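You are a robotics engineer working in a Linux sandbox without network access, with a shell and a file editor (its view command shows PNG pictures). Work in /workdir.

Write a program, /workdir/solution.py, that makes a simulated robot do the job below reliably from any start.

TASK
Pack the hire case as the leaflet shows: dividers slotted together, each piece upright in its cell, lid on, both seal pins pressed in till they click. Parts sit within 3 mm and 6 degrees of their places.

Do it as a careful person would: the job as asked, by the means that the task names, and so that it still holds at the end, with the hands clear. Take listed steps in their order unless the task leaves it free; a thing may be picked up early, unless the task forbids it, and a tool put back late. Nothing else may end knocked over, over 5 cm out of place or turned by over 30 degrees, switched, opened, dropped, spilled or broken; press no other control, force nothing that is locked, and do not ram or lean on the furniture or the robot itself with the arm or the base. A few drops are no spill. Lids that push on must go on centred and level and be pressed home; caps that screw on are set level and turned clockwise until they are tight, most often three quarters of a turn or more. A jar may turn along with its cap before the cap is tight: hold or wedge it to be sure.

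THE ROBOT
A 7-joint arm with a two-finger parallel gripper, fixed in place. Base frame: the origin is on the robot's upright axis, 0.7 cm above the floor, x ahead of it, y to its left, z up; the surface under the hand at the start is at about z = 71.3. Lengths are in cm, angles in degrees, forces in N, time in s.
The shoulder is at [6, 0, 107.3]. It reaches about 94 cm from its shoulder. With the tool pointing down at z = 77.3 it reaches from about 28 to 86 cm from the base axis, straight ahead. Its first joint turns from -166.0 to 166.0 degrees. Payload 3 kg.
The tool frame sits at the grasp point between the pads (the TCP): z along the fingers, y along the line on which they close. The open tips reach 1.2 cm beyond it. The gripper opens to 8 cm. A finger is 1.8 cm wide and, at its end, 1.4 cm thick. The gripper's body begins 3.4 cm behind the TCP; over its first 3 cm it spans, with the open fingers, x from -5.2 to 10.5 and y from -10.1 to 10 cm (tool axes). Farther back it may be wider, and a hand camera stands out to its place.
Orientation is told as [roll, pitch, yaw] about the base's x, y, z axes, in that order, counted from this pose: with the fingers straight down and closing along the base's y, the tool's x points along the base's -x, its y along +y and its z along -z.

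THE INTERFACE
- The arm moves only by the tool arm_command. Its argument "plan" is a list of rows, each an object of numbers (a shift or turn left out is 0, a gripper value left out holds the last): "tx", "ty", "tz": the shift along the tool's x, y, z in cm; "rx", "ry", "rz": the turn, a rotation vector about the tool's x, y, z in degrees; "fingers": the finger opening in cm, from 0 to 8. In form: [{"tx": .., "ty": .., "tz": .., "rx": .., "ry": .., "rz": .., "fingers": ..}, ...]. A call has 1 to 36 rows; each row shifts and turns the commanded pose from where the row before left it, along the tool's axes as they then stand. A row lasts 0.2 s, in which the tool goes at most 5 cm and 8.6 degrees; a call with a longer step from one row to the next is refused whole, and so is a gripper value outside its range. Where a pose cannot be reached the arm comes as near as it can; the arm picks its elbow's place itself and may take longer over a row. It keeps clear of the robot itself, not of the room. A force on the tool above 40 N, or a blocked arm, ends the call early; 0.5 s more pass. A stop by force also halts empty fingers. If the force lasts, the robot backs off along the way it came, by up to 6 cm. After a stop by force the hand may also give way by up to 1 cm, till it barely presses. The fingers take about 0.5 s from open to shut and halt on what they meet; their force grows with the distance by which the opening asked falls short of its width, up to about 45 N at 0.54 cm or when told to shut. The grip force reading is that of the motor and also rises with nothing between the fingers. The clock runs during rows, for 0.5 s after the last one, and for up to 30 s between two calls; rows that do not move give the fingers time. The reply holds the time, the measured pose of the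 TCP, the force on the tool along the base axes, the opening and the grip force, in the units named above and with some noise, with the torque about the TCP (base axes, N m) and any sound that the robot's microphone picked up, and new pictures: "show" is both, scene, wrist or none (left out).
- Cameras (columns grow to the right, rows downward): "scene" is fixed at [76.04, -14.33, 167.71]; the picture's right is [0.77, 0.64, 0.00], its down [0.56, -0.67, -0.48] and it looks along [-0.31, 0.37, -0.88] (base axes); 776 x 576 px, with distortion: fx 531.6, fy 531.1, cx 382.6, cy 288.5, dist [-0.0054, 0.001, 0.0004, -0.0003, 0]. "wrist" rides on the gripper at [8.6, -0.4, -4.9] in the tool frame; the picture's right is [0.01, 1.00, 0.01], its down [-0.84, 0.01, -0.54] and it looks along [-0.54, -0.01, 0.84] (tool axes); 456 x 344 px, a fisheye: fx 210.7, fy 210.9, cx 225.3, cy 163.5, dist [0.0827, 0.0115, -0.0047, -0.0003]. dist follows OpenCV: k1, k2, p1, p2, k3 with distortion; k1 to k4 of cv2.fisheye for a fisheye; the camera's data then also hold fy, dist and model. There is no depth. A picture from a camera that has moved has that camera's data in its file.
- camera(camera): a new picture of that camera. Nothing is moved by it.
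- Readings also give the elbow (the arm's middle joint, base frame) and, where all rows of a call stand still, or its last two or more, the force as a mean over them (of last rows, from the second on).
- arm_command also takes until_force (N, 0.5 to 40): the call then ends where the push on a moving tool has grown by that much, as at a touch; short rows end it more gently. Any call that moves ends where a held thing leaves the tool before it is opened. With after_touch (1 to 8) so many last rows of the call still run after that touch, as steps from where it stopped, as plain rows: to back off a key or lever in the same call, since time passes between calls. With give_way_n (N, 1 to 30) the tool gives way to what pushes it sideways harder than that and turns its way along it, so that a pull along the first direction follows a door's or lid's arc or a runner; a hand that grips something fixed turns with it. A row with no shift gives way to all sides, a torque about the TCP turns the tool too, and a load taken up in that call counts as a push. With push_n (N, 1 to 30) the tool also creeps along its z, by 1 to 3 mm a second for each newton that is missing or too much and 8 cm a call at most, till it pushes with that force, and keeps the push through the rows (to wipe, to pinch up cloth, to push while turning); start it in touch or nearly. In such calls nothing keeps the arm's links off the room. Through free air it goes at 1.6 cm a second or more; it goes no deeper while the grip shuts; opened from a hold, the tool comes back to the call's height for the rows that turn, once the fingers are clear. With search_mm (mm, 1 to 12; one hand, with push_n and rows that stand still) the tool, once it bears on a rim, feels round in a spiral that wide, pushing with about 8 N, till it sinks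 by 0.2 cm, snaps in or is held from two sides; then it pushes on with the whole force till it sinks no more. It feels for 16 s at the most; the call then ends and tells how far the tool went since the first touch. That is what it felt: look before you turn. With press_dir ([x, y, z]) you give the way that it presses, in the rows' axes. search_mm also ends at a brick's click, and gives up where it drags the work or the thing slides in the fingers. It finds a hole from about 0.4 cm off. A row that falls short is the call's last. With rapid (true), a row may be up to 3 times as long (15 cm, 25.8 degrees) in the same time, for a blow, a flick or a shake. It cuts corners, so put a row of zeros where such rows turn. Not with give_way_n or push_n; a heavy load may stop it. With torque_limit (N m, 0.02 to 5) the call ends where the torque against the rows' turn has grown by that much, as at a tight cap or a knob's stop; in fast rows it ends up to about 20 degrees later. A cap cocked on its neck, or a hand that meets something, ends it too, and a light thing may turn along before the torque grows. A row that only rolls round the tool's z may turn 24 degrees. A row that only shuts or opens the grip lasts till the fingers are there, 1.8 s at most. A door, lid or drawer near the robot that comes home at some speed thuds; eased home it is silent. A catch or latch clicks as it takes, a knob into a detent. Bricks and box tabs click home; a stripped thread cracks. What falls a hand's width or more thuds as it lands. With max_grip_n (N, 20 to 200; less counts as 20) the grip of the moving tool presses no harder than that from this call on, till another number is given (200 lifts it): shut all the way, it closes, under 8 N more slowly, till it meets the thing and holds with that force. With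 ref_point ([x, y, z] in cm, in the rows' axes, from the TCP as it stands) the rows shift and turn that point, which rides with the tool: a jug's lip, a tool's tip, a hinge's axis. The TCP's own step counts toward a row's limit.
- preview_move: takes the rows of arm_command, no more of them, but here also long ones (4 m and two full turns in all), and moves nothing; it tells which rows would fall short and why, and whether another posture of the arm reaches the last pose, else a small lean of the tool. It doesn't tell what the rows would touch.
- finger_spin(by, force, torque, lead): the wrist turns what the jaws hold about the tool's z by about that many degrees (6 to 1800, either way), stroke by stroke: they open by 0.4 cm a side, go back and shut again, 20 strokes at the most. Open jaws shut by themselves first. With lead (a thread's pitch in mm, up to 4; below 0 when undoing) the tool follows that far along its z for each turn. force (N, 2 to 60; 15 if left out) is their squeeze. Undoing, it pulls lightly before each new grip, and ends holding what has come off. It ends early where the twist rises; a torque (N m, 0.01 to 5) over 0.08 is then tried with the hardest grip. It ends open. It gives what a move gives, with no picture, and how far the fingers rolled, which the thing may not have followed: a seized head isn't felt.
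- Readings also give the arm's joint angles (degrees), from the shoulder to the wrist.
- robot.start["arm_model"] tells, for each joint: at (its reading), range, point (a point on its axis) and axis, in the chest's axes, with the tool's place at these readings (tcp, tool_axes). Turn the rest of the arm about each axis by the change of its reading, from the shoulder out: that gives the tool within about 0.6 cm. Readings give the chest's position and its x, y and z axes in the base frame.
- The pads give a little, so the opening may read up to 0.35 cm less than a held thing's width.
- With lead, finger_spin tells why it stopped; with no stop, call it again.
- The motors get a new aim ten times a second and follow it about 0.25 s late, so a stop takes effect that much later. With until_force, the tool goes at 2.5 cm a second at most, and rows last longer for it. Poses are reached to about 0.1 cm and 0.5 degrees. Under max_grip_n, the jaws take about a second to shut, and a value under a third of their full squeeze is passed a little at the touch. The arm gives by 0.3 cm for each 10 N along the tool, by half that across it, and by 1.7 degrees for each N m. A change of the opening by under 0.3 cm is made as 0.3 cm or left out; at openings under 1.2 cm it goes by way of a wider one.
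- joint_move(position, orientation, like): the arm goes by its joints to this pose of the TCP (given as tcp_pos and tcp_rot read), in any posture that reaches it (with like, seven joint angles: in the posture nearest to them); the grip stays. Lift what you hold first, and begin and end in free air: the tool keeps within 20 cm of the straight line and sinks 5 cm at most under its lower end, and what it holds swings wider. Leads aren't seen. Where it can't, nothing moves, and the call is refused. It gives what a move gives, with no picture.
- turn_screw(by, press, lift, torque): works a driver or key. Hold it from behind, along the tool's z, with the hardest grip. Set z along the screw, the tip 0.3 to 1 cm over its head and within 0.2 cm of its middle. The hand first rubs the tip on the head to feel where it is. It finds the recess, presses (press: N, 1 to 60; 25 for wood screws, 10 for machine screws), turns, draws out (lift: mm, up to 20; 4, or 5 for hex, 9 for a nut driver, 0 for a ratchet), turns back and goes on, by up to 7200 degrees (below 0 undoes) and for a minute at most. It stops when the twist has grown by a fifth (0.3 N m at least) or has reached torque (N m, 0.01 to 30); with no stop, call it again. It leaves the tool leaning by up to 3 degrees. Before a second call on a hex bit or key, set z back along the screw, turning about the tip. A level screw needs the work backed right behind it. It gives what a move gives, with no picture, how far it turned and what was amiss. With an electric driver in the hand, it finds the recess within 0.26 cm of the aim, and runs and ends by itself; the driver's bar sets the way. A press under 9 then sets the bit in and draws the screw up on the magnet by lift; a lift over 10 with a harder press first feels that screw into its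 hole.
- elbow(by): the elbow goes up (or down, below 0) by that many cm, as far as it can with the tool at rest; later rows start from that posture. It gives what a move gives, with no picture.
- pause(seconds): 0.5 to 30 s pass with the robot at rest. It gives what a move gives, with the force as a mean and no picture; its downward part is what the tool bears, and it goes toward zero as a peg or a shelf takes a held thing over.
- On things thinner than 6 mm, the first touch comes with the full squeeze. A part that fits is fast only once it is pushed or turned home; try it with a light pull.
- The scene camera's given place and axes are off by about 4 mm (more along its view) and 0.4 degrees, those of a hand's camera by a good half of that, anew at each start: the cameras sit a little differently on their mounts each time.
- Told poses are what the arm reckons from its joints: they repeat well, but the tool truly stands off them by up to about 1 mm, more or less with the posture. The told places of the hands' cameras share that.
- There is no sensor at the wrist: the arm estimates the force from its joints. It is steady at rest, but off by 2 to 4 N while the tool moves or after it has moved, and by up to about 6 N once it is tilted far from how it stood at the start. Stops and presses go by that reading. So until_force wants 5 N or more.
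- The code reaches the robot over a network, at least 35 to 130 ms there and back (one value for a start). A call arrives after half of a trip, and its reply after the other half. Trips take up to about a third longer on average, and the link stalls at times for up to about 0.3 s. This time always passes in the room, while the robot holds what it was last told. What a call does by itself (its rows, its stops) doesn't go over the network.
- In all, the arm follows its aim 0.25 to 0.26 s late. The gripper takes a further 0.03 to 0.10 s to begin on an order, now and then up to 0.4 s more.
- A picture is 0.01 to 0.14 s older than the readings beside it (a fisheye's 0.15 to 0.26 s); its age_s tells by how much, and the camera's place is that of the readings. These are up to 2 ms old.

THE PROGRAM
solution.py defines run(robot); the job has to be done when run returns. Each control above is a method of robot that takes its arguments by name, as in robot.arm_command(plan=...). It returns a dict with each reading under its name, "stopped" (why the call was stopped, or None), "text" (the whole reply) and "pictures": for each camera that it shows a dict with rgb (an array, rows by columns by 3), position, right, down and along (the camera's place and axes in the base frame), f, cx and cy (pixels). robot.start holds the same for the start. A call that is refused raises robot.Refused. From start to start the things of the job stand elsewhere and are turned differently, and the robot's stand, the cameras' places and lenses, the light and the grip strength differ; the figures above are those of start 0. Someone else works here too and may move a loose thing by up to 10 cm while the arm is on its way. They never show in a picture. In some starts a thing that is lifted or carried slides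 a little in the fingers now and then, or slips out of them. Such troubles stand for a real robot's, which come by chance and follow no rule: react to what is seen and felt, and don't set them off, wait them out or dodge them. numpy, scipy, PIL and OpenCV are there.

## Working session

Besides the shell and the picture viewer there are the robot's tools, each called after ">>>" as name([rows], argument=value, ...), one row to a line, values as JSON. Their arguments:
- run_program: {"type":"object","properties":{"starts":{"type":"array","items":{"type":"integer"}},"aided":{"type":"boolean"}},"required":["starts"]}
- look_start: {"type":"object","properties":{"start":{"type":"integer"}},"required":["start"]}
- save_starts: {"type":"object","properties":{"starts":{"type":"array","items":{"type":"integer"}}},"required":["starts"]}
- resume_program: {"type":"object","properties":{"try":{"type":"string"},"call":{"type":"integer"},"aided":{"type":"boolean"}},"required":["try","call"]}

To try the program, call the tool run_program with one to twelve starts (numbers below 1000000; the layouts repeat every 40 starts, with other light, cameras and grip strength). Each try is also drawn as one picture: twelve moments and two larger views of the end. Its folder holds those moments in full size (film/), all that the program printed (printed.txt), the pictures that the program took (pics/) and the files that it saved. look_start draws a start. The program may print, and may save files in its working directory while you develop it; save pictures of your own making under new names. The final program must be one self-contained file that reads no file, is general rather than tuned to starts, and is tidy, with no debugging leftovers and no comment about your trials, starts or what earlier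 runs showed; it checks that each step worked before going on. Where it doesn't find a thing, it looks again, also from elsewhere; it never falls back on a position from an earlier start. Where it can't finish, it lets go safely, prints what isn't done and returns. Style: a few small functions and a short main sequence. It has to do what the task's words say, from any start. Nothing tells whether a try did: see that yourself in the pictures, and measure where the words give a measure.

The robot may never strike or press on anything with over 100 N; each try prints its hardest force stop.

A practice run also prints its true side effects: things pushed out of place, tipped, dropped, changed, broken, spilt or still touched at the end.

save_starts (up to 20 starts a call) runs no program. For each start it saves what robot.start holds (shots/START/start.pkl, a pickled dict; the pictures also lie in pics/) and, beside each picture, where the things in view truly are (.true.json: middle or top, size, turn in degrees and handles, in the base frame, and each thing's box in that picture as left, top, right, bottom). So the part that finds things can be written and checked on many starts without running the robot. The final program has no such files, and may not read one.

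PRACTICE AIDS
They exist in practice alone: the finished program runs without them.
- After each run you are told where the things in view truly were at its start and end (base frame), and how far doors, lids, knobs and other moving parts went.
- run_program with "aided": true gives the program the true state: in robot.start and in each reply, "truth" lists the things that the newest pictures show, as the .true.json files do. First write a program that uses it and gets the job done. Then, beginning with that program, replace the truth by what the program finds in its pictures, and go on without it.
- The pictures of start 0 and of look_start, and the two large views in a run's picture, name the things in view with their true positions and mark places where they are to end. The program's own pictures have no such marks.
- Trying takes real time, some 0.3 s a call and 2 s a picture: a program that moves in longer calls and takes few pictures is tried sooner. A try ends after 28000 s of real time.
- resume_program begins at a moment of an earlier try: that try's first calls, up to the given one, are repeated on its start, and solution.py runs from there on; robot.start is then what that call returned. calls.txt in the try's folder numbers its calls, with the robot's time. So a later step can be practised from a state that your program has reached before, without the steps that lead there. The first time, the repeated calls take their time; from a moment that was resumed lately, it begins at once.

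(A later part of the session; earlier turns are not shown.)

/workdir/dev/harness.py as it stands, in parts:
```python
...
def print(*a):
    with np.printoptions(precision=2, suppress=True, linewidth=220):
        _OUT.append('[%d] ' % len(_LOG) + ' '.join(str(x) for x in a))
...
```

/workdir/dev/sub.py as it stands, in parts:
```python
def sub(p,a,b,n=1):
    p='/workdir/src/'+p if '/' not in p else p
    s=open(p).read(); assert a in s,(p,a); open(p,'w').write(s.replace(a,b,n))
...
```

```bash
cd /workdir && cat src/e_bench.py
```

```text
# ---------------------------------------------------------------- keeping clear of things

TRAVEL_HEIGHT = 15.0
DETOUR = 20.0       # the cost of a grasp that only serves to move a thing to where it can be taken

# In the mat's frame: the middle of its clips for the dividers, its two tubes, and a fence past the table's ends.
STORE = np.array([-27.6, -9.9, 0.0])
TUBES = np.vstack([ring(0.8, z, 12) + [x, -12.1, 0] for x in (-3.38, 3.38) for z in (0.6, 1.2, 1.8, 2.45)])
FENCE = np.array([(side * x, y, z) for side, x, y, z in
                  product((1, -1), range(57, 79, 3), range(-36, 45, 3), range(1, 20, 3)) if x == 57 or z == 19])


@dataclass
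class Grasp:
    frame: Pose         # the thing's pose
    grip: Pose          # the tool's pose in that frame
    width: float
    slack: float        # by how much the fingers open wider
    cost: float = 0.0
    thing: object = None

    @property
    def pose(self):
        return self.frame @ self.grip

    @property
    def opening(self):
        return self.width + self.slack


def hand_boxes(opening):
    """The hand as boxes in the tool's frame, by their ranges in x, y and z; the fingers' come first."""
    inner = opening / 2
    finger = [(0.9, FINGER_THICKNESS, (-0.5, TIP)), (1.0, 1.8, (-1.2, -0.5)),
              (1.1, 2.3, (-2, -1.2)), (1.1, 2.7, (-3.7, -2))]
    boxes = [[(-half, half), sorted([side * inner, side * (inner + thick)]), zs]
             for half, thick, zs in finger for side in (-1, 1)]
    return np.array(boxes + [[(-2.2, 2.2), (-10.1, 10.1), (-5, -3.6)], [(-3.2, 3.2), (-10.1, 10.1), (-11, -5)],
                             [(-5.3, 11.4), (-2.5, 2.5), (-11, -5.1)], [(-5.5, 5.5), (-5.5, 5.5), (-28, -11)]])


def wrist_gap(pose, cloud, ground):
    """How far the wrist and the forearm's end beside it stay off the points and the ground, wherever the elbow is."""
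    along, centres = pose.R[:, 2], []
    for aside in (-18, 18):
        axle = unit(np.cross(forearm(pose, aside)[:, 0], along))
        joint = pose.p - WRIST_BEHIND * along - WRIST_ASIDE * np.cross(along, axle)
        centres += [joint, joint + 11.5 * axle]
    return min(norm(cloud - centre).min(initial=centre[2] - ground) - 5.5 for centre in centres)


def gaps(pose, opening, cloud, ground):
    """How far each finger and the hand's body, which is given extra room, stay off the points and the ground."""
    boxes = hand_boxes(opening)
    points = pose.local(cloud[norm(cloud - pose([0, 0, -8])) < 23])
    out = np.abs(points[:, None] - boxes.mean(2)) - np.ptp(boxes, axis=2) / 2
    lowest = pose.p[2] + np.sum(np.min(boxes * pose.R[2, :, None], 2), 1)
    free = np.minimum(np.min(norm(out.clip(0)) + out.max(2).clip(None, 0), 0, initial=9.0), 4 * (lowest - ground))
    return np.array([free[:8:2].min(), free[1:8:2].min(), min(free[8:].min() - 0.3, wrist_gap(pose, cloud, ground))])


def block_cloud(x, y, z, rows=1.25):
    """Points on the sides and the top of a block that stands round the origin."""
    xs, ys = (np.linspace(-half, half, int(half / 0.3) + 2) for half in (x, y))
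    top = grid(xs, ys, z)
    border = np.vstack([top[0], top[-1], top[:, 0], top[:, -1]])
    return np.vstack([top[::2, ::2].reshape(-1, 3)] + [border - drop * Z for drop in np.arange(0, z, rows)])


def cup_cloud(cup, scale):
    height = cup.kind.height
    rings = [ring(CUP_RADIUS, z, 24) for z in np.linspace(0.5, height, 5)] + [ring(1.0, height, 6)]
    return cup.pose(scale * np.vstack(rings))


class Bench:
    """What is known of the things on the table, and the moves that keep clear of them."""

    def __init__(self, robot):
        self.arm = Arm(robot)
        self.scale = 1.0
        self.mat = self.case = self.leaflet = self.lid = None
        self.dividers, self.cups, self.pins = [], [], []        # the loose ones
        self.packed = set()                     # the kinds and cells of the cups in the case
        self.without_glass = []                 # views of the case before clear glass has come near it
        self.case_stirred = False               # whether a fallen cup was fetched from among the packed ones
        self.held = None                        # the grasp of what is in the hand
        self.tried = []                         # the places and tool poses chosen since the last part was packed
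        self.last_trouble = "a part isn't seen in its place"

    @property
    def store(self):
        return self.mat @ Pose(self.scale * STORE)

    def obstacles(self, but=None):
        scale = self.scale
        parts = [self.store(scale * (block_cloud(0.5, 5.8, CLIP_HEIGHT) + x * X)) for x in (CLIP_X, -CLIP_X)]
        parts += [self.mat(FENCE), self.mat(scale * TUBES)]
        parts += [pin(solid) for pin in self.pins for solid in pin_solids(scale)]
        if self.case:
            parts += [self.case(scale * block_cloud(*size)) for size in (RIM, LEDGE, LUG)]
        if self.lid:
            parts += [self.lid(scale * block_cloud(*size)) for size in (LID, HANDLE, (*LUG[:2], TAB_THICKNESS))]
        if self.leaflet:
            width, height = LEAFLET_SIZE
            parts += [self.leaflet(grid(np.arange(-1.5, width + 2) - width / 2, np.arange(height), 0.3).reshape(-1, 3))]
        parts += [d.pose(scale * block_cloud(d.length / 2, WALL / 2, DIVIDER_HEIGHT, 0.32 if d.fallen else 1.25))
                  for d in self.dividers if d is not but]
        cups = self.cups + [Cup(kind, self.at(x, y, FLOOR)) for kind, x, y in self.packed]
        return np.vstack(parts + [cup_cloud(cup, scale) for cup in cups if cup is not but])

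    def ground(self, point, margin=0.0):
        """The point below this one on the lid or the mat, both widened by the margin, or on the table."""
        if self.lid:
            (x, y, z), size = self.lid.local(point), self.scale * LID
            if outside(x, y, size) < margin and z > size[2] - 0.5:
                return self.lid([x, y, size[2]])
        return on_ground(point, self.mat, self.scale, margin)

    def at(self, x, y, z=0.0, yaw=0.0):
        """A pose that is given in the case's frame and in nominal lengths."""
        return self.case.nudged([*self.scale * np.array([x, y, z]), 0, 0, yaw])

    def route(self, pose, lowest=TRAVEL_HEIGHT):
        """The lowest way to the pose on which the hand stays clear."""
        cloud = self.obstacles()
        cloud = cloud[cloud[:, 2] > self.mat.p[2] + lowest - 7]
        for height in self.mat.p[2] + lowest + np.array([0, 5, 10, 16]):
            poses = self.arm.route(pose, height)
            if all(gaps(step, 8, cloud, 0).min() > 1 for step in poses if step.p[2] > height - 0.1):
                break
        return poses

    def unwind(self):
        """Takes the hand up into the open, as far as the joints allow, and gives the arm its usual posture there."""
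        in_the_open = from_polar([outward(self.mat.p), 42, self.mat.p[2] + 35, 0, 0, 0])
        for _ in range(6):
            before = self.arm.pose
            with suppress(OutOfReach):
                self.arm.follow(self.arm.route(in_the_open, self.mat.p[2] + 26))
                break
            if norm(before.step_to(self.arm.pose)) < 0.3:
                break
        self.arm.unwind(in_the_open)
        print("  unwound", self.arm.reply["joint angles"])  #D

    def go(self, pose, fingers=None, lowest=TRAVEL_HEIGHT, show="none"):
        rest = [pose] * 2 * (show != "none")
        try:
            self.arm.follow(self.route(pose, lowest) + rest, fingers, show)
        except OutOfReach:
            self.unwind()
            self.arm.follow(self.route(pose, lowest) + rest, fingers, show)

    def look_from(self, pose, fingers=None):
        if self.arm.is_wound_up(pose) and not self.held:
            self.unwind()
        self.go(pose, fingers, show="wrist")
        self.arm.trim()
        return self.arm.view()

    def look_at(self, target, distance, yaw=0, slant=4):
        """A view of the target, with the fingers out of the way; the yaw counts from the arm's heading."""
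        cloud, fingers = self.obstacles(), None if self.held else 8
        for pose in self.arm.vantages(target, distance, yaw, slant):
            if strain(pose) < 1.2 and gaps(pose, 8, cloud, self.mat.p[2] + 7).min() > 2:
                return self.look_from(pose, fingers)
        return self.look_from(at_ease(Pose(target + 28 * Z, hand(outward(target)))), fingers)

    def look_along(self, frame, distance, slant=4, period=360):
        """A view of a frame's origin with the camera facing along its x or, with a period of 180, against it."""
        middle = np.mean(YAW_RANGE)
        return self.look_at(frame.p, distance, wrap(frame.yaw - outward(frame.p) - middle, period) + middle, slant)

    def free_spots(self, cloud):
        """Level frames on the mat with room round them, turned every way, and how unhandy each is."""
        for spot in self.mat(self.scale * grid(np.arange(-28, 37, 4), np.arange(-11, 12, 3.6))).reshape(-1, 3):
            room = norm(flat(cloud - spot)).min()
            for yaw in range(0, 360 * (room > 4), 30):
                yield Pose(spot, turn(yaw * Z) @ self.mat.R), 10 / room + abs(norm(flat(spot - SHOULDER)) - 48) / 15

    def choose(self, grasps, room, least=0.05, but=None):
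        """The cheapest grasp in reach with the least gap round the hand; less than room counts against it."""
        def effort(grasp):
            pose = grasp.pose
            earlier = [old for place, old in self.tried if norm(place - grasp.frame.p) < 1]
            repeats = sum(norm(pose.p - old.p) + 3 * np.abs(pose.R - old.R).max() < 1 for old in earlier)
            return grasp.cost + strain(pose) + 6 * len(earlier) + 4 * repeats ** 2

        cloud, rated = self.obstacles(but), []
        for cost, grasp in sorted(((effort(grasp), grasp) for grasp in grasps), key=lambda pair: pair[0]):
            if cost == np.inf or len(rated) >= 12 and cost > rated[11][0]:
                break
            tips = grasp.pose([[0, side * (grasp.opening + FINGER_THICKNESS) / 2, TIP] for side in (1, -1)])
            free = gaps(grasp.pose, grasp.opening, cloud, max(self.ground(tip, 1.3)[2] for tip in tips))
            if free[:2].min() > least and free[2] > 0.05:
                cost += 3 * np.sum(np.maximum(1 - free / room, 0) ** 2)
                rated = sorted(rated + [(cost, grasp)], key=lambda pair: pair[0])
        for _, grasp in rated[:12]:
            if self.arm.can_follow(self.route(grasp.pose)):
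                self.tried.append((grasp.frame.p, grasp.pose))
                return grasp
        raise NoRoom("the hand has no room")

    def above(self, pose, height=TRAVEL_HEIGHT):
        return at_ease(pose.shifted((self.mat.p[2] + height - pose.p[2]) * Z))

    def lower(self, pose):
        """Feels its way down to the pose, making up for the arm's lag on the last stretch."""
        arm = self.arm
        if not arm.feel(pose.shifted(2 * Z)):
            return False
        return arm.feel(pose.shifted(0.7 * flat(arm.aim.p - arm.pose.p)), step=0.3)

    def reach(self, pose):
        if not self.lower(pose) and self.arm.pose.p[2] > pose.p[2] + 0.35:
            raise Trouble("something is in the hand's way")

    def skim(self, depth):
        """Goes deeper, but stays just clear of what the fingertips meet."""
        if depth > 0 and self.arm.sink(depth):
            self.arm.shift(0.17 * Z)

    def take(self, grasp):
        """Goes down on a thing from above and closes on it."""
        self.reach(grasp.pose)
        self.close(grasp)

    def close(self, grasp):
        """Closes on a thing. Where the fingers meet anything else, the hand gives way and lets go at once."""
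        arm, self.held = self.arm, grasp
        with suppress(Trouble):
            arm.close_on(grasp.width)
        if arm.reply["stopped"] or not self.holding() or arm.opening > 1.1 * grasp.width + 0.15:
            print("  missed", arm.opening, arm.reply["stopped"], arm.force)  #D
            arm.shift(arm.pose.p - arm.aim.p)
            self.release(grasp.slack)
            raise Trouble("the fingers missed")
        error = grasp.pose.inverse() @ arm.pose
        kept = Pose(error.p * [1, 0, 1], turn(turn_vector(error.R) * Y))    # the pads square up the rest
        self.held = replace(grasp, grip=grasp.grip @ kept)

    def draw_in(self, size):
        """Brings a thing that was taken at the mat's edge in over the mat, as far as there is room, and rights it."""
        frame, cloud = self.held.frame, self.obstacles()
        if not -1.8 < past_mat(frame.p, self.mat, self.scale) < 4.5:
            return
        axes = turn(swing(frame.R[:, 2], Z) * is_upright(frame)) @ frame.R
        steps = [step for step in grid(*[np.arange(-6, 7)] * 2, MAT_THICKNESS).reshape(-1, 3)
                 if all(norm(flat(cloud - frame.p - share * step)).min() > size + 0.4 for share in (0.4, 0.7, 1))]
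        costs = [max(past_mat(frame.p + step, self.mat, self.scale) + 2.2, 0) + norm(step) / 5 for step in steps]
        with suppress(NoRoom):
            self.held = self.choose([replace(self.held, frame=Pose(frame.p + step, axes), cost=cost)
                                     for step, cost in zip(steps, costs)], 1.0)
            print("  drawn in", self.case.R.T @ (self.held.frame.p - frame.p))  #D
            self.arm.feel(self.arm.aim.shifted(1.4 * Z))
            self.arm.feel(self.held.pose.shifted(0.8 * Z))

    def lift(self):
        """Raises what was taken, but lets go of it where it is caught on something."""
        if not self.arm.feel(within_reach(self.arm.aim.shifted(3 * Z)), 13):
            self.release(self.held.slack)
            raise Trouble("a part is caught")

    def holding(self):
        return self.arm.opening > squeeze(self.held.width) + 0.1 and "left the tool" not in self.arm.reply["text"]

    def load(self):
        """The pose of the thing in the hand."""
        return self.arm.pose @ self.held.grip.inverse()

    def set_down(self, place, gap=0.4, force=6, beyond=0.8):
        """Lowers the thing in the hand until it rests. Returns how far over its place that is."""
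        if self.lower((place @ self.held.grip).shifted(gap * Z)):
            self.arm.sink(gap + beyond, force, 0.15)
        print("  down", place.local(self.load().p), turn_vector(place.R.T @ self.load().R), self.arm.opening)  #D
        return self.load().p[2] - place.p[2]

    def seat(self, place, tolerance):
        """Lowers the thing in the hand into a close fit, trying a little to each side. Returns whether it went in."""
        for aside in (0 * X, X, -X, Y, -Y, X + Y, X - Y, Y - X, -X - Y):
            if self.set_down(place @ Pose(0.2 * aside), gap=1.6, force=12, beyond=0.2) < tolerance:
                return True
            self.arm.shift(1.5 * Z)
        return False

    def release(self, slack=1.2):
        width, self.held = max(self.held.width, self.arm.opening), None
        self.arm.grip(width + min(slack, 0.4), width + slack)
        self.arm.shift(3 * Z)

    def put_back(self):
        """Rests the thing in the hand at its grasp's frame."""
        self.go(self.above(self.held.pose, 12))
        self.set_down(self.held.frame, 1.2)

    def regrip(self):
        """Takes the thing in the hand afresh, in case it has slid or turned in the fingers."""
        self.put_back()
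        self.arm.grip(self.held.width + 0.5)
        self.arm.feel(self.held.pose, step=0.3)
        self.close(self.held)
        self.lift()

    def let_go(self):
        """Puts down what is still in the hand, and raises the hand."""
        if self.held and self.holding() and norm(self.arm.pose.p - self.held.pose.p) > 0.5:
            self.put_back()
        if self.held:
            self.release(self.held.slack)
        self.go(self.above(self.arm.aim, max(TRAVEL_HEIGHT, self.arm.aim.p[2] - self.mat.p[2])))

    def put_aside(self, then):
        """Sets the thing in the hand down where there is room for one of the next grasps, in their frame's attitude."""
        def hindrance(pose):
            return min(strain(pose), 10) + 10 * (gaps(pose, held.opening, cloud, self.mat.p[2])[2] < 0.1)

        held, cloud = replace(self.held, slack=1.6), self.obstacles()
        places = [(spot @ then[0].frame, cost) for spot, cost in self.free_spots(cloud)]
        places = [(at, cost + hindrance(at @ held.grip)) for at, cost in places]
        grasps = [replace(grasp, frame=at, cost=grasp.cost + cost) for at, cost in places for grasp in then]
        place = self.choose(grasps, 2).frame
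        self.tried.pop()
        turns = {by: Pose(place.p, turn(by * Z) @ place.R) for by in range(-180, 180, 15)}
        self.held = self.choose([replace(held, frame=at, cost=abs(by) / 15) for by, at in turns.items()], 0.1, -1)
        print("  aside", self.case.local(self.held.frame.p), polar(self.held.pose).round())  #D
        place = self.held.frame
        self.lift()
        self.let_go()
        return place

    def press(self, spot, proud, force):
        """Presses a thing that stands proud down to the spot with shut fingers. Returns what is left, and any sound."""
        arm = self.arm
        home = min((spot @ Pose(TIP * Z, hand(yaw)) for yaw in (0, 180)), key=strain)
        self.go(home.shifted((proud + 4) * Z), fingers=0)
        self.lower(home.shifted((proud + 0.6) * Z))
        arm.sink(proud + 2, force, 0.15)
        left, sound = arm.pose.p[2] - home.p[2], str(arm.reply.get("heard"))
        print("  pressed", home.local(arm.pose.p), sound)  #D
        arm.shift(4 * Z)
        return left, sound

    def track_case(self, views):
        """Updates the case's pose; where the views don't show it at its place, looks for it from higher up."""
        model = case_model(self.scale)
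        fit = refine(views, self.case, model, (0.3, 0.3, 0, 0, 0, 1), (5, 3, 2))
        if norm(fit.pose.p - self.case.p) > 0.12 or fit.support < 0.6: print("  track", self.case.local(fit.pose.p), round(fit.pose.yaw - self.case.yaw, 2), round(fit.support, 2))  #D
        if fit.support < 0.55:
            views = [self.look_at(self.case.p, 36), self.look_at(self.case.p, 28, 90)]
            fit = best_fit(views, [self.case, spot_case(views, self.case)], model, (1, 1, 0, 0, 0, 3), (8, 5, 3, 2))
            print("  track again", self.case.local(fit.pose.p), round(fit.pose.yaw - self.case.yaw, 2), round(fit.support, 2))  #D
        if fit.support < 0.4:
            raise Trouble("the case isn't to be seen")
        self.case = fit.pose
```

```bash
cd /workdir && cat src/a_base.py; cat dev/offbench.py; cat dev/mk.sh; cat /tmp/m.py
```

```text
"""Packs the hire case: dividers, twelve pieces, the lid and both seal pins.

Lengths are in cm and angles in degrees. The parts' sizes are nominal ones; they are
multiplied by a scale that is measured on the case.
"""
from contextlib import suppress
from dataclasses import dataclass, field, replace
from functools import cached_property, partial
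from itertools import chain, islice, product

import cv2
import numpy as np
from scipy import ndimage
from scipy.optimize import least_squares
from scipy.spatial.transform import Rotation

X, Y, Z = np.eye(3)

# The robot.
DOWN = np.diag([-1.0, 1.0, -1.0])
SHOULDER = np.array([6.0, 0.0, 107.3])
UPPER_ARM, FOREARM = 32.7, 39.3
WRIST_BEHIND, WRIST_ASIDE, WRIST_REACH = 20.7, 8.8, (21.5, 71.5)
FOLDED = 25.5                   # with the wrist nearer to the shoulder, the elbow tends to swing round
YAW_RANGE = (-95.0, 185.0)      # in which the hand turns easily, against the arm's heading
TIP, FINGER_WIDTH, FINGER_THICKNESS = 1.2, 1.8, 1.4
PAD_DEPTH = 1.35                # a top edge that goes no farther between the fingers stays on their soft pads
ROUGH_WORK_HEIGHT = 72.5        # only where the search begins

# The parts. The case's frame lies on the mat under its middle, with x along the case.
MAT_SIZE, MAT_THICKNESS = np.array([84.8, 33.6]), 0.6
CELL, WALL, FLOOR = 6.0, 0.3, 0.4
RIM = np.array([12.15, 9.15, 4.4])
LEDGE = np.array([12.75, 9.75, 3.2])
LUG = np.array([15.8, 1.5, 3.2])
HOLE_X, HOLE_RADIUS = 14.65, 0.4


class Trouble(Exception):
    """A step didn't work out."""


class NoRoom(Trouble):
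    """The hand can't get to a thing as it is."""


class OutOfReach(Trouble):
    """The arm can't follow a move in its present posture."""


# ---------------------------------------------------------------- geometry

def unit(v):
    return v / np.maximum(np.linalg.norm(v, axis=-1, keepdims=True), 1e-9)


def norm(v):
    return np.linalg.norm(v, axis=-1)


def flat(v):
    return v * [1.0, 1.0, 0.0]


def turn(vector):
    """The matrix of a rotation vector."""
    return cv2.Rodrigues(np.radians(np.asarray(vector, float)))[0]


def turn_vector(matrix):
    return Rotation.from_matrix(matrix).as_rotvec(degrees=True)


def swing(a, b):
    """The shortest rotation vector that takes direction a to direction b."""
    axis = np.cross(a, b)
    return unit(axis) * np.degrees(np.arctan2(norm(axis), a @ b))


def heading(v):
    return np.degrees(np.arctan2(v[1], v[0]))


def towards(yaw):
    return turn(yaw * Z)[:, 0]


def wrap(angle, period=360.0):
    return (angle + period / 2) % period - period / 2


@dataclass
class Pose:
    """A place and axes; pose @ pose composes, pose(points) maps points out of the frame."""
    p: np.ndarray
    R: np.ndarray = field(default_factory=lambda: np.eye(3))

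    def __call__(self, points):
        return self.p + np.asarray(points) @ self.R.swapaxes(-1, -2)

    def __matmul__(self, other):
        return Pose(self(other.p), self.R @ other.R)

    def local(self, points):
        return (points - self.p) @ self.R

    def inverse(self):
        return Pose(-self.p @ self.R, self.R.T)

    def shifted(self, by):
        return Pose(self.p + by, self.R)

    def nudged(self, step):
        """Shifted by step[:3] and turned by step[3:6], in its own axes."""
        return self @ Pose(np.asarray(step[:3], float), turn(step[3:6]))

    def step_to(self, other):
        """The step by which this pose is nudged to the other."""
        return np.r_[self.local(other.p), turn_vector(self.R.T @ other.R)]

    @property
    def yaw(self):
        return heading(self.R[:, 0])


def grid(xs, ys, z=0.0):
    """Points on a level plane, as rows (y) by columns (x) by 3."""
    x, y = np.meshgrid(xs, ys)
    return np.stack([x, y, np.full(x.shape, z)], -1)


# ---------------------------------------------------------------- pictures

def sample(image, pixels):
    """The image's values at pixels of any shape, interpolated."""
    spots = pixels.reshape(-1, 2).astype(np.float32)
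    padded = np.pad(spots, ((0, -len(spots) % 512 or 512), (0, 0))).reshape(-1, 512, 2)
    values = cv2.remap(image, padded, None, cv2.INTER_LINEAR, borderMode=cv2.BORDER_REPLICATE)
    values = values.reshape((-1,) + image.shape[2:])[:len(spots)]
    return values.reshape(pixels.shape[:-1] + image.shape[2:])


def thin_lines(image):
    """How far narrow bright marks stand out from what is round them."""
    return cv2.morphologyEx(image, cv2.MORPH_TOPHAT, np.ones((9, 9)))


class View:
    """A picture with its camera. Colours are logarithms, so that light only adds to them."""

    def __init__(self, picture, mount=None, tool=None, opening=None):
        self.data, self.tool = picture, tool
        self.mount = np.zeros(6) if mount is None else mount
        axes = np.array([picture["right"], picture["down"], picture["along"]]).T
        self.told = Pose(np.array(picture["position"]), Rotation.from_matrix(axes).as_matrix())
        self.colour = cv2.GaussianBlur(np.log(picture["rgb"].astype(np.float32) + 12), (0, 0), 0.6)
        self.clear = self._clear_pixels(opening)
        self.usual = np.median(self.colour[self.clear > 0], 0)

    @property
    def camera(self):
        return self.told.nudged(self.mount)

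    @cached_property
    def grain(self):
        """The direction of the edge at each pixel, however faint it is, as a vector at twice its normal's angle."""
        dx, dy = (cv2.Scharr(self.colour @ LIGHT, -1, *order) for order in ((1, 0), (0, 1)))
        tensor = cv2.GaussianBlur(np.dstack([dx * dx - dy * dy, 2 * dx * dy, dx * dx + dy * dy]), (0, 0), 0.7)
        return tensor[..., :2] / (tensor[..., 2:] + 2 * np.median(tensor[self.clear > 0, 2]) + 1e-9)

    def project(self, points):
        x, y, z = np.moveaxis(self.camera.local(points), -1, 0)
        data, k = self.data, self.data["dist"]
        r = np.hypot(x, y) + 1e-9
        if data["model"] == "fisheye":
            t = np.minimum(np.arctan2(r, z), 1.5)
            gain = t * np.polyval([k[3], k[2], k[1], k[0], 1], t * t) / r
        else:
            t = np.minimum(r / np.maximum(z, 1e-3), 1.5)
            gain = t * np.polyval([k[4], k[1], k[0], 1], t * t) / r
        return np.stack([data["f"] * gain * x + data["cx"], data["fy"] * gain * y + data["cy"]], -1)

    def shows(self, pixels):
        return sample(self.clear, pixels) > 0.99

    def blot(self, mask, points):
        """Zeroes the mask where the convex hull of the points appears."""
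        hull = cv2.convexHull(np.round(self.project(points)).astype(np.int32))
        cv2.fillConvexPoly(mask, hull, 0)

    def _clear_pixels(self, opening):
        """1 where the picture shows the room: not its border, its black corners or the hand."""
        dark = cv2.blur(self.data["rgb"].max(2), (5, 5)) < 12
        patches = ndimage.label(dark)[0]
        corners = patches[[0, 0, -1, -1], [0, -1, 0, -1]]
        mask = np.float32(~(dark & np.isin(patches, corners)))
        if self.tool is not None:
            for solid in hand_solids(opening):
                self.blot(mask, self.tool(solid))
        return cv2.erode(mask, np.ones((9, 9)), borderValue=0)


def box_corners(xs, ys, zs):
    return np.array(list(product(xs, ys, zs)), float)


def hand_solids(opening):
    """Convex pieces of the fingers and of the palm, in the tool's frame."""
    solids = [box_corners((-2.4, 2.4), (y, y + 2), (-3.4, -7)) for y in range(-10, 10, 2)]
    for side in (-1, 1):
        inner = opening / 2 - 0.1
        tip = box_corners((-1, 1), side * (inner + np.array([0, 1.7])), (TIP, -0.9))
        root = box_corners((-1.2, 1.2), side * (inner + np.array([0, 2.9])), (-2.4, -3.8))
        solids += [tip, np.vstack([tip[1::2], root])]
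    return solids


# ---------------------------------------------------------------- the arm

def hand(yaw, pitch=0.0):
    """The tool's axes with the camera facing yaw; pitch raises the camera's side."""
    return turn(yaw * Z) @ turn(pitch * Y) @ DOWN


def outward(point):
    return heading(point - SHOULDER)


def polar(pose):
    """A tool pose as heading, radius, height, the hand's own yaw and its lean."""
    azimuth = outward(pose.p)
    axes = turn(-azimuth * Z) @ pose.R
    lean = swing(-Z, axes[:, 2])
    middle = np.mean(YAW_RANGE)
    yaw = wrap(heading(-(turn(-lean) @ axes)[:, 0]) - middle) + middle
    return np.array([azimuth, norm(flat(pose.p - SHOULDER)), pose.p[2], yaw, *lean[:2]])


def from_polar(values):
    azimuth, radius, height, yaw, *lean = values
    return Pose(flat(SHOULDER) + radius * towards(azimuth) + height * Z,
                turn(azimuth * Z) @ turn([*lean, 0]) @ hand(yaw))


def wrist(pose):
    """The way from the shoulder to the wrist."""
    along = pose.R[:, 2]
    behind = pose.p - WRIST_BEHIND * along - SHOULDER
    return behind - WRIST_ASIDE * unit(behind - (behind @ along) * along)


def stretch(pose):
    return norm(wrist(pose))


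def forearm(pose, aside=0.0):
    """The axes of the line from the raised elbow to the wrist: x along it and z upward."""
    way, length = wrist(pose), stretch(pose)
    cosine = (length ** 2 + FOREARM ** 2 - UPPER_ARM ** 2) / (2 * length * FOREARM)
    slope = np.degrees(np.arcsin(-way[2] / length) + np.arccos(min(cosine, 1)))
    return turn((outward(pose.p) + aside) * Z) @ turn(slope * Y)


def strain(pose):
    """How awkward a pose is for the arm: 0 in the middle of its ranges, infinite beyond them."""
    yaw, length = polar(pose)[3], stretch(pose)
    if not WRIST_REACH[0] < length < WRIST_REACH[1]:
        return np.inf
    overturned = max(YAW_RANGE[0] - yaw, yaw - YAW_RANGE[1], 0)
    bent_back = max(pose.R[:, 2] @ forearm(pose)[:, 2] + 0.15, 0)
    folded = max(FOLDED - length, 0)
    return overturned / 10 + 15 * bent_back ** 2 + folded / 2 + abs(yaw - np.mean(YAW_RANGE)) / 400


def within_reach(pose):
    """The pose, moved towards or away from the robot as far as the arm's length asks."""
    out = towards(outward(pose.p))
    for _ in range(60):
        excess = stretch(pose) - np.clip(stretch(pose), *WRIST_REACH)
        if abs(excess) < 0.01:
            break
        pose = pose.shifted(-excess * out)
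    return pose


def at_ease(pose):
    """A pose in free air, with the hand leant towards the robot as far as keeps the elbow from folding up."""
    degree = turn(towards(outward(pose.p) + 90))
    for _ in range(14):
        if stretch(pose) > FOLDED:
            break
        pose = Pose(pose.p, degree @ pose.R)
    return within_reach(pose)


def straight(start, end, step):
    """Poses along a straight line, one for each row."""
    spin = turn_vector(start.R.T @ end.R)
    count = int(max(norm(end.p - start.p) / step, norm(spin) / min(8.0, 8 * step))) + 1
    return [Pose(start.p + t * (end.p - start.p), start.R @ turn(t * spin))
            for t in np.arange(1, count + 1) / count]


def sweep(start, end):
    """Poses on an arc round the robot, on which the last joint stays in its range."""
    a, b = polar(start), polar(end)
    change = b - a
    way = norm([np.radians(change[0]) * max(a[1], b[1]), change[1], change[2]])
    spin = abs(change[0] + change[3]) + norm(change[4:])
    count = int(max(way / 4.4, spin / 7.8)) + 1
    knots = [at_ease(from_polar(a + change * i / count)) for i in range(1, count)]
    return [pose for p, q in zip([start] + knots, knots + [end]) for pose in straight(p, q, 4.9)]


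def rows_through(poses):
    names = ("tx", "ty", "tz", "rx", "ry", "rz")
    return [dict(zip(names, a.step_to(b).tolist())) for a, b in zip(poses, poses[1:])]


def squeeze(width):
    """The opening to ask for in order to hold a thing of this width."""
    return max(0.4 * width - 0.1, 0.03)


class Arm:
    """Moves the tool by absolute poses and keeps the latest readings."""

    def __init__(self, robot):
        self.robot = robot
        self.mount = np.zeros(6)        # correction of the hand camera's told pose
        self._read(robot.start)
        self.aim = self.pose
        self.eye = self.pose.local(np.array(robot.start["pictures"]["wrist"]["position"]))

    def _read(self, reply):
        self.reply, self.opening, self.force = reply, reply["width"], np.array(reply["ft_force"])
        turned = Rotation.from_euler("xyz", reply["tcp_rot"], degrees=True).as_matrix()
        self.pose = Pose(np.array(reply["tcp_pos"], float), turned @ DOWN)

    def _command(self, name, **arguments):
        try:
            self._read(getattr(self.robot, name)(**arguments))
        except self.robot.Refused as refusal:
            raise Trouble(str(refusal)) from refusal

    def view(self):
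        return View(self.reply["pictures"]["wrist"], self.mount, self.pose, self.opening)

    def follow(self, poses, fingers=None, show="none", until_force=None):
        """Runs through the poses. Returns False where a touch, as asked for, ended that early."""
        guard = {"until_force": until_force} if until_force else {}
        for first in range(0, len(poses), 36):
            start, part = self.aim, poses[first:first + 36]
            rows = rows_through([start] + part)
            if fingers is not None:
                rows[0]["fingers"] = float(np.clip(fingers, 0, 8))
            self._command("arm_command", plan=rows, show="none" if poses[first + 36:] else show, **guard)
            self.aim = part[-1]
            if "as much as was asked" in (self.reply["stopped"] or ""):
                way = unit(self.aim.p - start.p)
                nearest = min([start] + part, key=lambda pose: norm(pose.step_to(self.pose)))
                self.aim = nearest.shifted((self.pose.p - nearest.p) @ way * way)
                return False
            self._check_stop()
        return True

    def trim(self):
        """Draws the reckoned aim towards the measured pose; for an arm at rest in free air."""
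        error = self.aim.step_to(self.pose)
        self.aim = self.aim.nudged(error if norm(error[:3]) > 0.3 or norm(error[3:]) > 1 else 0.3 * error)

    def grip(self, *openings):
        """Moves the fingers through the openings, one for each row."""
        rows = [{"fingers": float(min(opening, 8))} for opening in openings + openings[-1:] * 2]
        self._command("arm_command", plan=rows)
        self._check_stop()

    def close_on(self, width):
        """Comes up to a thing of this width before squeezing it, so that the pads don't strike it."""
        near = width + 0.05
        squeezes = np.arange(near, max(squeeze(width) + 0.3, near - 1), -0.32)
        self.grip(*np.arange(near, self.opening - 0.3, 0.6)[::-1], near, *squeezes, squeeze(width))

    def _check_stop(self):
        why = self.reply["stopped"] or "a pose is out of reach" * ("out of reach" in self.reply["text"])
        if why:
            self.aim = self.pose
            raise OutOfReach(why) if "out of reach" in why or "robot's body" in why else Trouble(why)

    def feel(self, pose, force=7, step=0.5):
        """Goes slowly towards the pose. Returns whether it got there without meeting anything."""
        return self.follow(straight(self.aim, pose, step), until_force=force)

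    def shift(self, by, step=0.7):
        self.follow(straight(self.aim, self.aim.shifted(by), step))

    def sink(self, depth, force=6, step=0.2):
        """Goes down until it meets something, by the depth at most. Returns whether it did."""
        return not self.feel(self.aim.shifted(-depth * Z), force, step)

    def is_wound_up(self, pose):
        """Whether the upper arm is twisted too far to go to the pose; folding the elbow twists it further."""
        return abs(self.reply["joint angles"][2]) > (30 if stretch(pose) < 28 else 80)

    def unwind(self, pose):
        """Goes to the pose with the elbow over the arm's line again; the hand needs room for that."""
        angles = Rotation.from_matrix(pose.R @ DOWN).as_euler("xyz", degrees=True)
        self._command("joint_move", position=pose.p.tolist(), orientation=angles.tolist(),
                      like=[float(outward(pose.p)), 0, 0, 110, 0, 70, 0])
        self.aim = self.pose

    def route(self, pose, height):
        """Poses that lead up to the height, across and down to the pose."""
        if norm(flat(pose.p - self.aim.p)) < 1.5 and norm(turn_vector(self.aim.R.T @ pose.R)) < 5:
            return straight(self.aim, pose, 2.5)
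        up = at_ease(self.aim.shifted(max(height - self.aim.p[2], 0) * Z))
        over = at_ease(pose.shifted(max(height - pose.p[2], 0) * Z))
        return straight(self.aim, up, 2.5) + sweep(up, over) + straight(over, pose, 2.0)

    def can_follow(self, poses):
        knots = poses[::-(len(poses) // 36 + 1)][::-1]
        with suppress(self.robot.Refused):
            return "would fall short" not in self.robot.preview_move(plan=rows_through([self.aim] + knots))
        return False

    def vantages(self, target, distance, yaw, slant):
        """Poses whose camera looks down on the target, those nearest to the yaw and slant first."""
        for extra, aside, ahead in product((0, 8, -8, 16, -16, 24, 32, 40), (0, 30, -30), (28, 38, 18)):
            facing = outward(target) + yaw + aside
            ray = turn(facing * Z) @ turn(-(slant + extra) * Y) @ -Z
            axes = hand(facing, ahead - slant - extra)
            yield Pose(target - distance * ray - axes @ self.eye, axes)
exec(open('/workdir/dev/td.py').read())
def offbench(r,packed=True,lid=True):
    b=Bench.__new__(Bench); c=pickle.load(open(r.path+'/cal2.pkl','rb'))
    b.scale,b.case,b.mat,b.leaflet=r.scale,r.case,Pose(c[0],c[1]),Pose(c[2],c[3])
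    b.dividers,b.cups,b.pins,b.tried,b.held=[],[],[],[],None
    b.packed=set(CUP_PLACES) if packed else set(); b.lid=b.at(0,0,LEDGE[2]) if lid else None
    return b
def room(b,grasps,n=5):
    cloud=b.obstacles(); out=[]
    for g in grasps:
        if strain(g.pose)>3: continue
        tips=g.pose([[0,s*(g.opening+FINGER_THICKNESS)/2,TIP] for s in (1,-1)])
        f=gaps(g.pose,g.opening,cloud,max(b.ground(t,1.3)[2] for t in tips))
        out.append((min(f[:2].min()+.5,f[2]),f.round(2),polar(g.pose).round(),round(stretch(g.pose),1),round(wrist_gap(g.pose,cloud,0),1),g.grip.p.round(1),round(g.cost,1)))
    out.sort(key=lambda o:-o[0]); print(len(out),'in reach,',sum(o[0]>.05 for o in out),'with room')
    for o in out[:n]: print('  ',*o[1:])
#!/bin/bash
# mk.sh [extra files] : builds sol.py and solution.py
cd /workdir; cat src/*.py > sol.py; cat sol.py "$@" > solution.py; python3 -m py_compile solution.py
import numpy as np
from scipy.optimize import least_squares
# true end places from the reply: 2 long, 3 short, 4 shot, 4 votive, 3 pots
D={
195:(129,"50.3 30.6 45.5 26.8 51.8 23.9 44.0 33.6 47.9 28.7 41.1 27.2 45.0 22.4 54.7 30.2 50.7 34.9 53.7 21.6 49.9 26.3 42.1 35.9 46.0 31.0 48.9 17.6 46.9 39.8 37.3 31.9"),
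196:(135,"57.3 46.6 53.1 42.3 51.0 48.7 59.4 40.3 55.2 44.5 61.5 46.5 48.9 42.2 57.3 50.7 53.2 38.0 57.4 42.4 53.2 46.5 48.9 50.8 61.6 38.1 57.4 33.9 65.7 42.3 53.0 55.0"),
197:(135,"51.1 37.4 55.2 41.4 53.2 39.4 49.1 43.5 57.2 35.3 47.1 37.2 55.2 45.4 59.3 41.3 51.1 33.2 51.1 41.5 47.1 45.5 55.2 37.3 59.2 33.2 63.3 37.3 43.0 41.3 55.1 29.1"),
198:(136,"48.1 44.0 44.1 39.8 46.1 41.9 41.9 45.9 50.2 37.9 52.1 44.0 48.1 48.0 44.0 35.5 40.0 39.8 39.9 48.1 44.0 43.9 48.1 39.8 52.3 35.7 43.9 52.1 56.3 39.9 48.3 31.5"),
199:(142,"38.2 48.5 34.5 43.8 36.3 46.1 31.7 49.8 41.0 42.4 34.9 39.6 30.3 43.3 37.8 52.6 42.4 48.9 29.4 51.7 43.4 40.6 34.1 48.1 38.8 44.3 25.7 47.0 39.7 35.7 47.0 45.3"),
200:(135,"42.1 29.7 46.2 33.8 48.2 27.6 40.1 35.8 44.1 31.7 42.0 25.6 37.8 29.8 50.2 33.8 46.2 37.9 38.0 37.9 50.2 25.6 46.1 29.7 42.0 33.7 42.2 42.0 33.9 33.8 54.3 29.7"),
201:(140,"42.8 51.5 46.6 55.9 44.7 53.7 40.3 57.4 49.1 49.9 38.7 51.1 46.3 59.9 43.1 47.3 50.6 56.2 42.4 55.5 38.1 59.3 51.3 48.0 46.8 51.8 55.0 52.5 47.7 43.6 34.3 54.9"),
202:(131,"48.8 30.0 44.3 26.1 50.5 23.6 42.7 32.6 46.6 28.1 53.1 29.6 44.0 21.8 40.1 26.3 49.1 34.0 44.6 30.2 40.7 34.8 48.5 25.7 52.3 21.2 45.3 38.6 36.4 30.7 56.9 25.1"),
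203:(136,"42.5 40.8 38.2 36.3 40.4 38.5 35.9 42.8 44.8 34.3 46.9 40.9 33.8 36.2 38.2 31.8 42.4 45.2 42.6 36.4 47.1 32.1 38.2 40.7 33.7 45.0 29.4 40.5 42.8 27.6 51.4 36.5"),
204:(136,"48.4 51.7 44.4 47.5 46.4 49.6 42.2 53.6 50.6 45.6 40.2 47.4 44.5 43.5 48.2 55.9 52.5 52.0 44.3 51.7 48.5 47.6 52.6 43.6 40.0 55.7 48.6 39.4 35.9 51.4 56.7 47.7"),
205:(136,"49.7 49.0 45.5 44.7 43.3 51.1 52.0 42.7 47.6 46.9 49.6 53.3 41.2 44.6 53.9 49.2 45.5 40.4 45.5 48.9 49.8 44.8 41.1 53.1 54.1 40.6 49.9 36.3 45.2 57.4 36.9 48.8"),
206:(138,"41.0 39.7 36.9 35.1 38.9 37.4 34.3 41.5 43.5 33.2 37.1 30.7 32.5 34.9 45.4 39.8 40.8 44.0 41.2 35.2 45.8 31.3 36.6 39.5 32.1 43.6 50.0 35.7 41.7 26.4 28.0 39.0")}
for k,(yaw,t) in D.items():
    v=np.array(t.split(),float); P=v[::2]+1j*v[1::2]; c=P[:5].mean()
    L=(P-c)*np.exp(-1j*np.radians(yaw)); K=np.round(L.real/3)*3+3j*np.round(L.imag/3)
    g=np.vdot(K,L)/np.vdot(K,K); E=abs(L-K*g)
    kinds=all(abs(q.real)==3 and abs(q.imag)==6 for q in K[5:9]) and all(q.imag==0 for q in K[9:13]) and all(abs(q.real)==9 and abs(q.imag)==6 for q in K[13:]) and len(set(K))==16
    print(k,'scale %.3f dyaw %.2f'%(abs(g),np.degrees(np.angle(g))),'dividers %.2f pieces %.2f'%(E[:5].max(),E[5:].max()),'cells right',kinds)
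```

```bash
cd /workdir && cat dev/td.py | head -60 && cat src/*.py > sol.py && time python3 /tmp/q11.py
```

```text
exec(open('/workdir/dev/t.py').read())
import re
def surveys(r):
    out=[]
    for i in r.idx:
        if 'survey_store' in r.L[i][3]:
            if out and i-out[-1][-1]<=3 and all('survey_store' in r.L[j][3] for j in range(out[-1][-1],i)) and len(out[-1])<7: out[-1].append(i)
            else: out.append([i])
    return [o for o in out if len(o) in (4,7)]
def mat_of(r):
    m=re.search(r'mat \[(.*?)\]',open(r.path+'/out.txt').read()); return r.case@Pose(np.array(m.group(1).split(),float))
def tr(r,i,name='divider',ulim=-15):
    T=[t for t in (r.L[i][2].get('truth') or []) if name in t['name'] and r.case.local(np.array(t['centre']))[0]<ulim]
    print(i,[(t['name'][:5],r.case.local(np.array(t['centre'])).round(2).tolist(),t.get('tilt')) for t in T])
def inhand(r,ids,name='divider'):
    for i in ids:
        o=r.L[i][2]
        if 'tcp_pos' not in o: continue
        T=[t for t in o.get('truth') or [] if name in t['name']]
        if T:
            t=min(T,key=lambda t:norm(np.subtract(t['centre'],o['tcp_pos']))); c=np.array(t['centre'])
            print(i,t['name'][:5],r.case.local(c).round(2),'yaw',round(wrap(t['yaw']-r.case.yaw,180),1),'tilt',t['tilt'],'tool',tool_of(o).local(c).round(2),np.round(np.subtract(t.get('foot_top_z',[0,0]),r.case.p[2]),1))
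066_start166 [ -6.7 -11.3   1. ] 89
    10.1 [-0.22, 0.8, 0.6] way -0.23 shut -0.22 [-1.0, -0.0, -4.0] w 2.5 1.6 [0.5, -0.0, 0.6]
    10.5 [-0.22, 0.4, 0.6] way -0.23 shut -0.22 [-1.0, -0.0, -4.0] w 2.5 0.8 [0.5, -0.0, 0.6]
    10.6 [0.8, 0.01, 0.37] way -0.05 shut 0.01 [104.0, -43.0, -11.0] w 4.1 1.6 [0.7, -0.2, -0.2]
    10.7 [-0.2, 0.8, 0.98] way -0.21 shut -0.20 [-1.0, -0.0, -8.0] w 2.5 1.6 [0.6, -0.0, 0.6]
   clear:
041_start86 [ -6.6 -11.3   1. ] 69
    10.2 [-0.22, 0.8, 0.55] way -0.23 shut -0.22 [-1.0, -0.0, -4.0] w 2.5 1.6 [0.5, -0.0, 0.6]
    10.5 [-0.22, 0.4, 0.55] way -0.23 shut -0.22 [-1.0, -0.0, -4.0] w 2.5 0.8 [0.5, -0.0, 0.6]
    10.7 [-0.2, 0.8, 0.92] way -0.21 shut -0.20 [-1.0, -0.0, -8.0] w 2.5 1.6 [0.6, -0.0, 0.6]
    11.0 [-0.2, 0.4, 0.92] way -0.21 shut -0.20 [-1.0, -0.0, -8.0] w 2.5 0.8 [0.6, -0.0, 0.6]
   clear:
062_start156 [-0.2 -9.9  1. ] 112
    8.6 [0.61, 0.46, 0.39] way 0.46 shut 0.76 [15.0, 6.0, -23.0] w 0.8 1.6 [1.1, 0.0, -1.3]
    8.7 [0.41, 0.25, 0.25] way 0.25 shut 0.62 [15.0, 6.0, -23.0] w 0.8 1.6 [0.7, 0.0, -1.3]
    8.8 [0.6, 0.55, 0.16] way 0.55 shut 0.83 [15.0, 5.0, -19.0] w 0.8 1.6 [1.1, 0.0, -1.3]
    9.9 [0.46, 0.61, 0.39] way 0.46 shut 0.76 [195.0, 6.0, -23.0] w 0.8 1.6 [1.1, 0.0, -1.3]
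   clear:
    8.6 [0.61, 0.46, 0.39] way 0.46 shut 0.76 [15.0, 6.0, -23.0] w 0.8 1.6 [1.1, 0.0, -1.3]
    8.7 [0.41, 0.25, 0.25] way 0.25 shut 0.62 [15.0, 6.0, -23.0] w 0.8 1.6 [0.7, 0.0, -1.3]
    8.8 [0.6, 0.55, 0.16] way 0.55 shut 0.83 [15.0, 5.0, -19.0] w 0.8 1.6 [1.1, 0.0, -1.3]
041_start96 [-7.  -9.9  1. ] 198
    6.6 [0.7, 0.7, 0.59] way 0.79 shut 0.79 [5.0, 1.0, -16.0] w 3.6 1.6 [0.6, -0.3, 0.0]
    6.6 [0.3, 0.3, 0.44] way 1.33 shut 1.69 [-56.0, -10.0, -7.0] w 0.8 1.6 [0.6, 0.0, -1.3]
    6.6 [0.3, 0.3, 0.44] way 1.33 shut 1.69 [124.0, -10.0, -7.0] w 0.8 1.6 [0.6, 0.0, -1.3]
    6.8 [0.76, 0.76, 0.23] way 0.88 shut 0.88 [5.0, 1.0, -12.0] w 3.6 1.6 [0.6, -0.3, 0.0]
   clear:
    6.6 [0.7, 0.7, 0.59] way 0.79 shut 0.79 [5.0, 1.0, -16.0] w 3.6 1.6 [0.6, -0.3, 0.0]
    6.6 [0.3, 0.3, 0.44] way 1.33 shut 1.69 [-56.0, -10.0, -7.0] w 0.8 1.6 [0.6, 0.0, -1.3]
    6.6 [0.3, 0.3, 0.44] way 1.33 shut 1.69 [124.0, -10.0, -7.0] w 0.8 1.6 [0.6, 0.0, -1.3]
real	0m25.555s
user	0m25.653s
sys	0m0.104s
```

```bash
cd /workdir && grep -n "def pin_solids" -A12 src/d_parts.py; grep -n "HEAD_RADIUS.*=\|SHANK_RADIUS.*=" src/*.py; grep -n "def side_grip" -A8 src/*.py; cat src/z_main.py
```

```text
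182:def pin_solids(scale):
183-    """The pin's frame lies under its head, with z away from its tip."""
184-    head = [ring(HEAD_RADIUS), ring(HEAD_RADIUS, HEAD_HEIGHT - 0.24), ring(HEAD_RADIUS - 0.24, HEAD_HEIGHT)]
185-    shank = [ring(SHANK_RADIUS), ring(SHANK_RADIUS, 0.28 - SHANK_LENGTH), ring(0.2, -SHANK_LENGTH)]
186-    return [scale * np.vstack(head), scale * np.vstack(shank)]
187-
188-
189-def pin_model(scale):
190-    return lambda view, pose: [(silhouette(view, pose, pin_solids(scale), 0.2), more(RED))]
191-
192-
193-def head_model(scale):
194-    return lambda view, pose: [(silhouette(view, pose, pin_solids(scale)[:1], 0.2), more(RED))]
src/d_parts.py:10:HEAD_RADIUS, HEAD_HEIGHT, SHANK_RADIUS, SHANK_LENGTH = 1.03, 1.55, 0.39, 2.3
src/h_cups.py:136:def side_grip(x, z, yaw, pitch):
src/h_cups.py-137-    """The tool's pose in the frame of a round thing on its side; at yaw 0 the pitch leans the hand towards +z."""
src/h_cups.py-138-    return Pose(np.array([x, 0, z]), lying(X, 0).R.T @ hand(yaw, pitch))
src/h_cups.py-139-
src/h_cups.py-140-
src/h_cups.py-141-def standing_grasps(cup, scale):
src/h_cups.py-142-    """Grasps of the part that stands out of the case. A leaning hand reaches farther, most when it stays short."""
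src/h_cups.py-143-    lowest = scale * (RIM[2] - FLOOR) + 0.25
src/h_cups.py-144-    for pitch, short in [(pitch, 0) for pitch in (0, 15, -15, 28, -28, 40)] + [(44, 0.4), (48, 0.8), (54, 1.3)]:


# ---------------------------------------------------------------- the job

def persist(bench, bring, is_in, *place, tries=14):
    """Brings a part to its place until it is seen to be there. After trouble, it looks at everything afresh."""
    trouble = None
    for _ in range(tries):
        try:
            if trouble:
                bench.let_go()
            else:
                bring(bench, *place)
            if is_in(bench, *place):
                return bench.tried.clear()
            trouble = None
        except Trouble as error:
            print("TROUBLE", error)  #D
            trouble = bench.last_trouble = error
        bench.cups = []
    raise Trouble(bench.last_trouble)


def withdraw(bench):
    """Leaves the hand empty and clear of the work. What it can't put back, it sets down where it is."""
    for attempt in range(5):
        with suppress(Trouble):
            if attempt > 1 and bench.held and bench.arm.sink(bench.load().p[2] - bench.mat.p[2] + 2, 8, 0.5):
                bench.release()
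            bench.let_go()
            return bench.go(bench.above(bench.arm.aim, 25))


def run(robot):
    bench = Bench(robot)
    steps = {"finding the parts": study_table, "dividers": pack_dividers, "pieces": pack_cups,
             "lid": close_case, "seal pins": seal_case}
    try:
        for name, step in list(steps.items()):
            step(bench)
            del steps[name]
        print("The case is packed and sealed.")
    except Exception as trouble:
        print(_tb.format_exc()) if not isinstance(trouble, Trouble) else 0  #D
        print(f"Stopped because {trouble}. Not done: {', '.join(steps)}.")
    if bench.mat:
        withdraw(bench)
```

```bash
cd /workdir && python3 - <<'E'
exec(open('dev/sub.py').read())
import inspect
print(open('dev/sub.py').read())
E
sed -i 's/^TUBES = .*/TUBES = np.vstack([ring(0.85, z, 16) + [x, -12.0, 0] for x in (-3.03, 3.73) for z in (0.6, 1.2, 1.8, 2.45)])/' src/e_bench.py
cat src/*.py > sol.py; python3 /tmp/q11.py
```

```text
def sub(p,a,b,n=1):
    p='/workdir/src/'+p if '/' not in p else p
    s=open(p).read(); assert a in s,(p,a); open(p,'w').write(s.replace(a,b,n))
def cut(p,a,b,new):
    """replaces from a up to (not including) b; b None = the end"""
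    p='/workdir/src/'+p; s=open(p).read(); i=s.index(a); j=len(s) if b is None else s.index(b,i+1); open(p,'w').write(s[:i]+new+s[j:])

066_start166 [ -6.7 -11.3   1. ] 92
    8.8 [0.8, 0.23, 0.37] way 0.17 shut 0.23 [104.0, -43.0, -11.0] w 4.1 1.6 [0.7, -0.2, -0.2]
    9.2 [0.4, 0.23, 0.37] way 0.17 shut 0.23 [104.0, -43.0, -11.0] w 4.1 0.8 [0.7, -0.2, -0.2]
    10.7 [0.8, 0.17, 0.08] way 0.11 shut 0.17 [104.0, -39.0, -10.0] w 4.1 1.6 [0.7, -0.2, -0.2]
    11.0 [0.4, 0.17, 0.08] way 0.11 shut 0.17 [104.0, -39.0, -10.0] w 4.1 0.8 [0.7, -0.2, -0.2]
   clear:
    8.8 [0.8, 0.23, 0.37] way 0.17 shut 0.23 [104.0, -43.0, -11.0] w 4.1 1.6 [0.7, -0.2, -0.2]
    9.2 [0.4, 0.23, 0.37] way 0.17 shut 0.23 [104.0, -43.0, -11.0] w 4.1 0.8 [0.7, -0.2, -0.2]
    10.7 [0.8, 0.17, 0.08] way 0.11 shut 0.17 [104.0, -39.0, -10.0] w 4.1 1.6 [0.7, -0.2, -0.2]
041_start86 [ -6.6 -11.3   1. ] 81
    9.6 [0.8, 0.16, 0.3] way 0.10 shut 0.16 [104.0, -43.0, -10.0] w 4.1 1.6 [0.7, -0.2, -0.2]
    9.9 [0.4, 0.16, 0.3] way 0.10 shut 0.16 [104.0, -43.0, -10.0] w 4.1 0.8 [0.7, -0.2, -0.2]
    11.3 [-0.3, 0.8, 0.55] way -0.31 shut -0.19 [-1.0, -0.0, -4.0] w 2.5 1.6 [0.5, -0.0, 0.6]
    11.6 [-0.3, 0.4, 0.55] way -0.31 shut -0.19 [-1.0, -0.0, -4.0] w 2.5 0.8 [0.5, -0.0, 0.6]
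   clear:
062_start156 [-0.2 -9.9  1. ] 101
    8.8 [0.61, 0.41, 0.39] way 0.41 shut 0.54 [15.0, 6.0, -23.0] w 0.8 1.6 [1.1, 0.0, -1.3]
    8.9 [0.6, 0.5, 0.16] way 0.50 shut 0.62 [15.0, 5.0, -19.0] w 0.8 1.6 [1.1, 0.0, -1.3]
    9.1 [0.41, 0.18, 0.25] way 0.18 shut 0.35 [15.0, 6.0, -23.0] w 0.8 1.6 [0.7, 0.0, -1.3]
    10.0 [0.41, 0.61, 0.39] way 0.41 shut 0.54 [195.0, 6.0, -23.0] w 0.8 1.6 [1.1, 0.0, -1.3]
   clear:
    8.8 [0.61, 0.41, 0.39] way 0.41 shut 0.54 [15.0, 6.0, -23.0] w 0.8 1.6 [1.1, 0.0, -1.3]
    8.9 [0.6, 0.5, 0.16] way 0.50 shut 0.62 [15.0, 5.0, -19.0] w 0.8 1.6 [1.1, 0.0, -1.3]
    9.1 [0.41, 0.18, 0.25] way 0.18 shut 0.35 [15.0, 6.0, -23.0] w 0.8 1.6 [0.7, 0.0, -1.3]
041_start96 [-7.  -9.9  1. ] 198
    6.2 [0.4, 0.3, 0.37] way 0.30 shut 0.68 [126.0, -23.0, -16.0] w 2.0 0.8 [0.7, -0.0, 0.6]
    6.2 [0.4, 0.38, 0.65] way 0.38 shut 0.72 [126.0, -26.0, -19.0] w 2.0 0.8 [0.7, -0.0, 0.6]
    6.6 [0.7, 0.7, 0.59] way 0.72 shut 0.72 [5.0, 1.0, -16.0] w 3.6 1.6 [0.6, -0.3, 0.0]
    6.6 [0.3, 0.3, 0.44] way 1.62 shut 1.98 [-56.0, -10.0, -7.0] w 0.8 1.6 [0.6, 0.0, -1.3]
   clear:
    6.2 [0.4, 0.3, 0.37] way 0.30 shut 0.68 [126.0, -23.0, -16.0] w 2.0 0.8 [0.7, -0.0, 0.6]
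    6.2 [0.4, 0.38, 0.65] way 0.38 shut 0.72 [126.0, -26.0, -19.0] w 2.0 0.8 [0.7, -0.0, 0.6]
    6.6 [0.7, 0.7, 0.59] way 0.72 shut 0.72 [5.0, 1.0, -16.0] w 3.6 1.6 [0.6, -0.3, 0.0]
```

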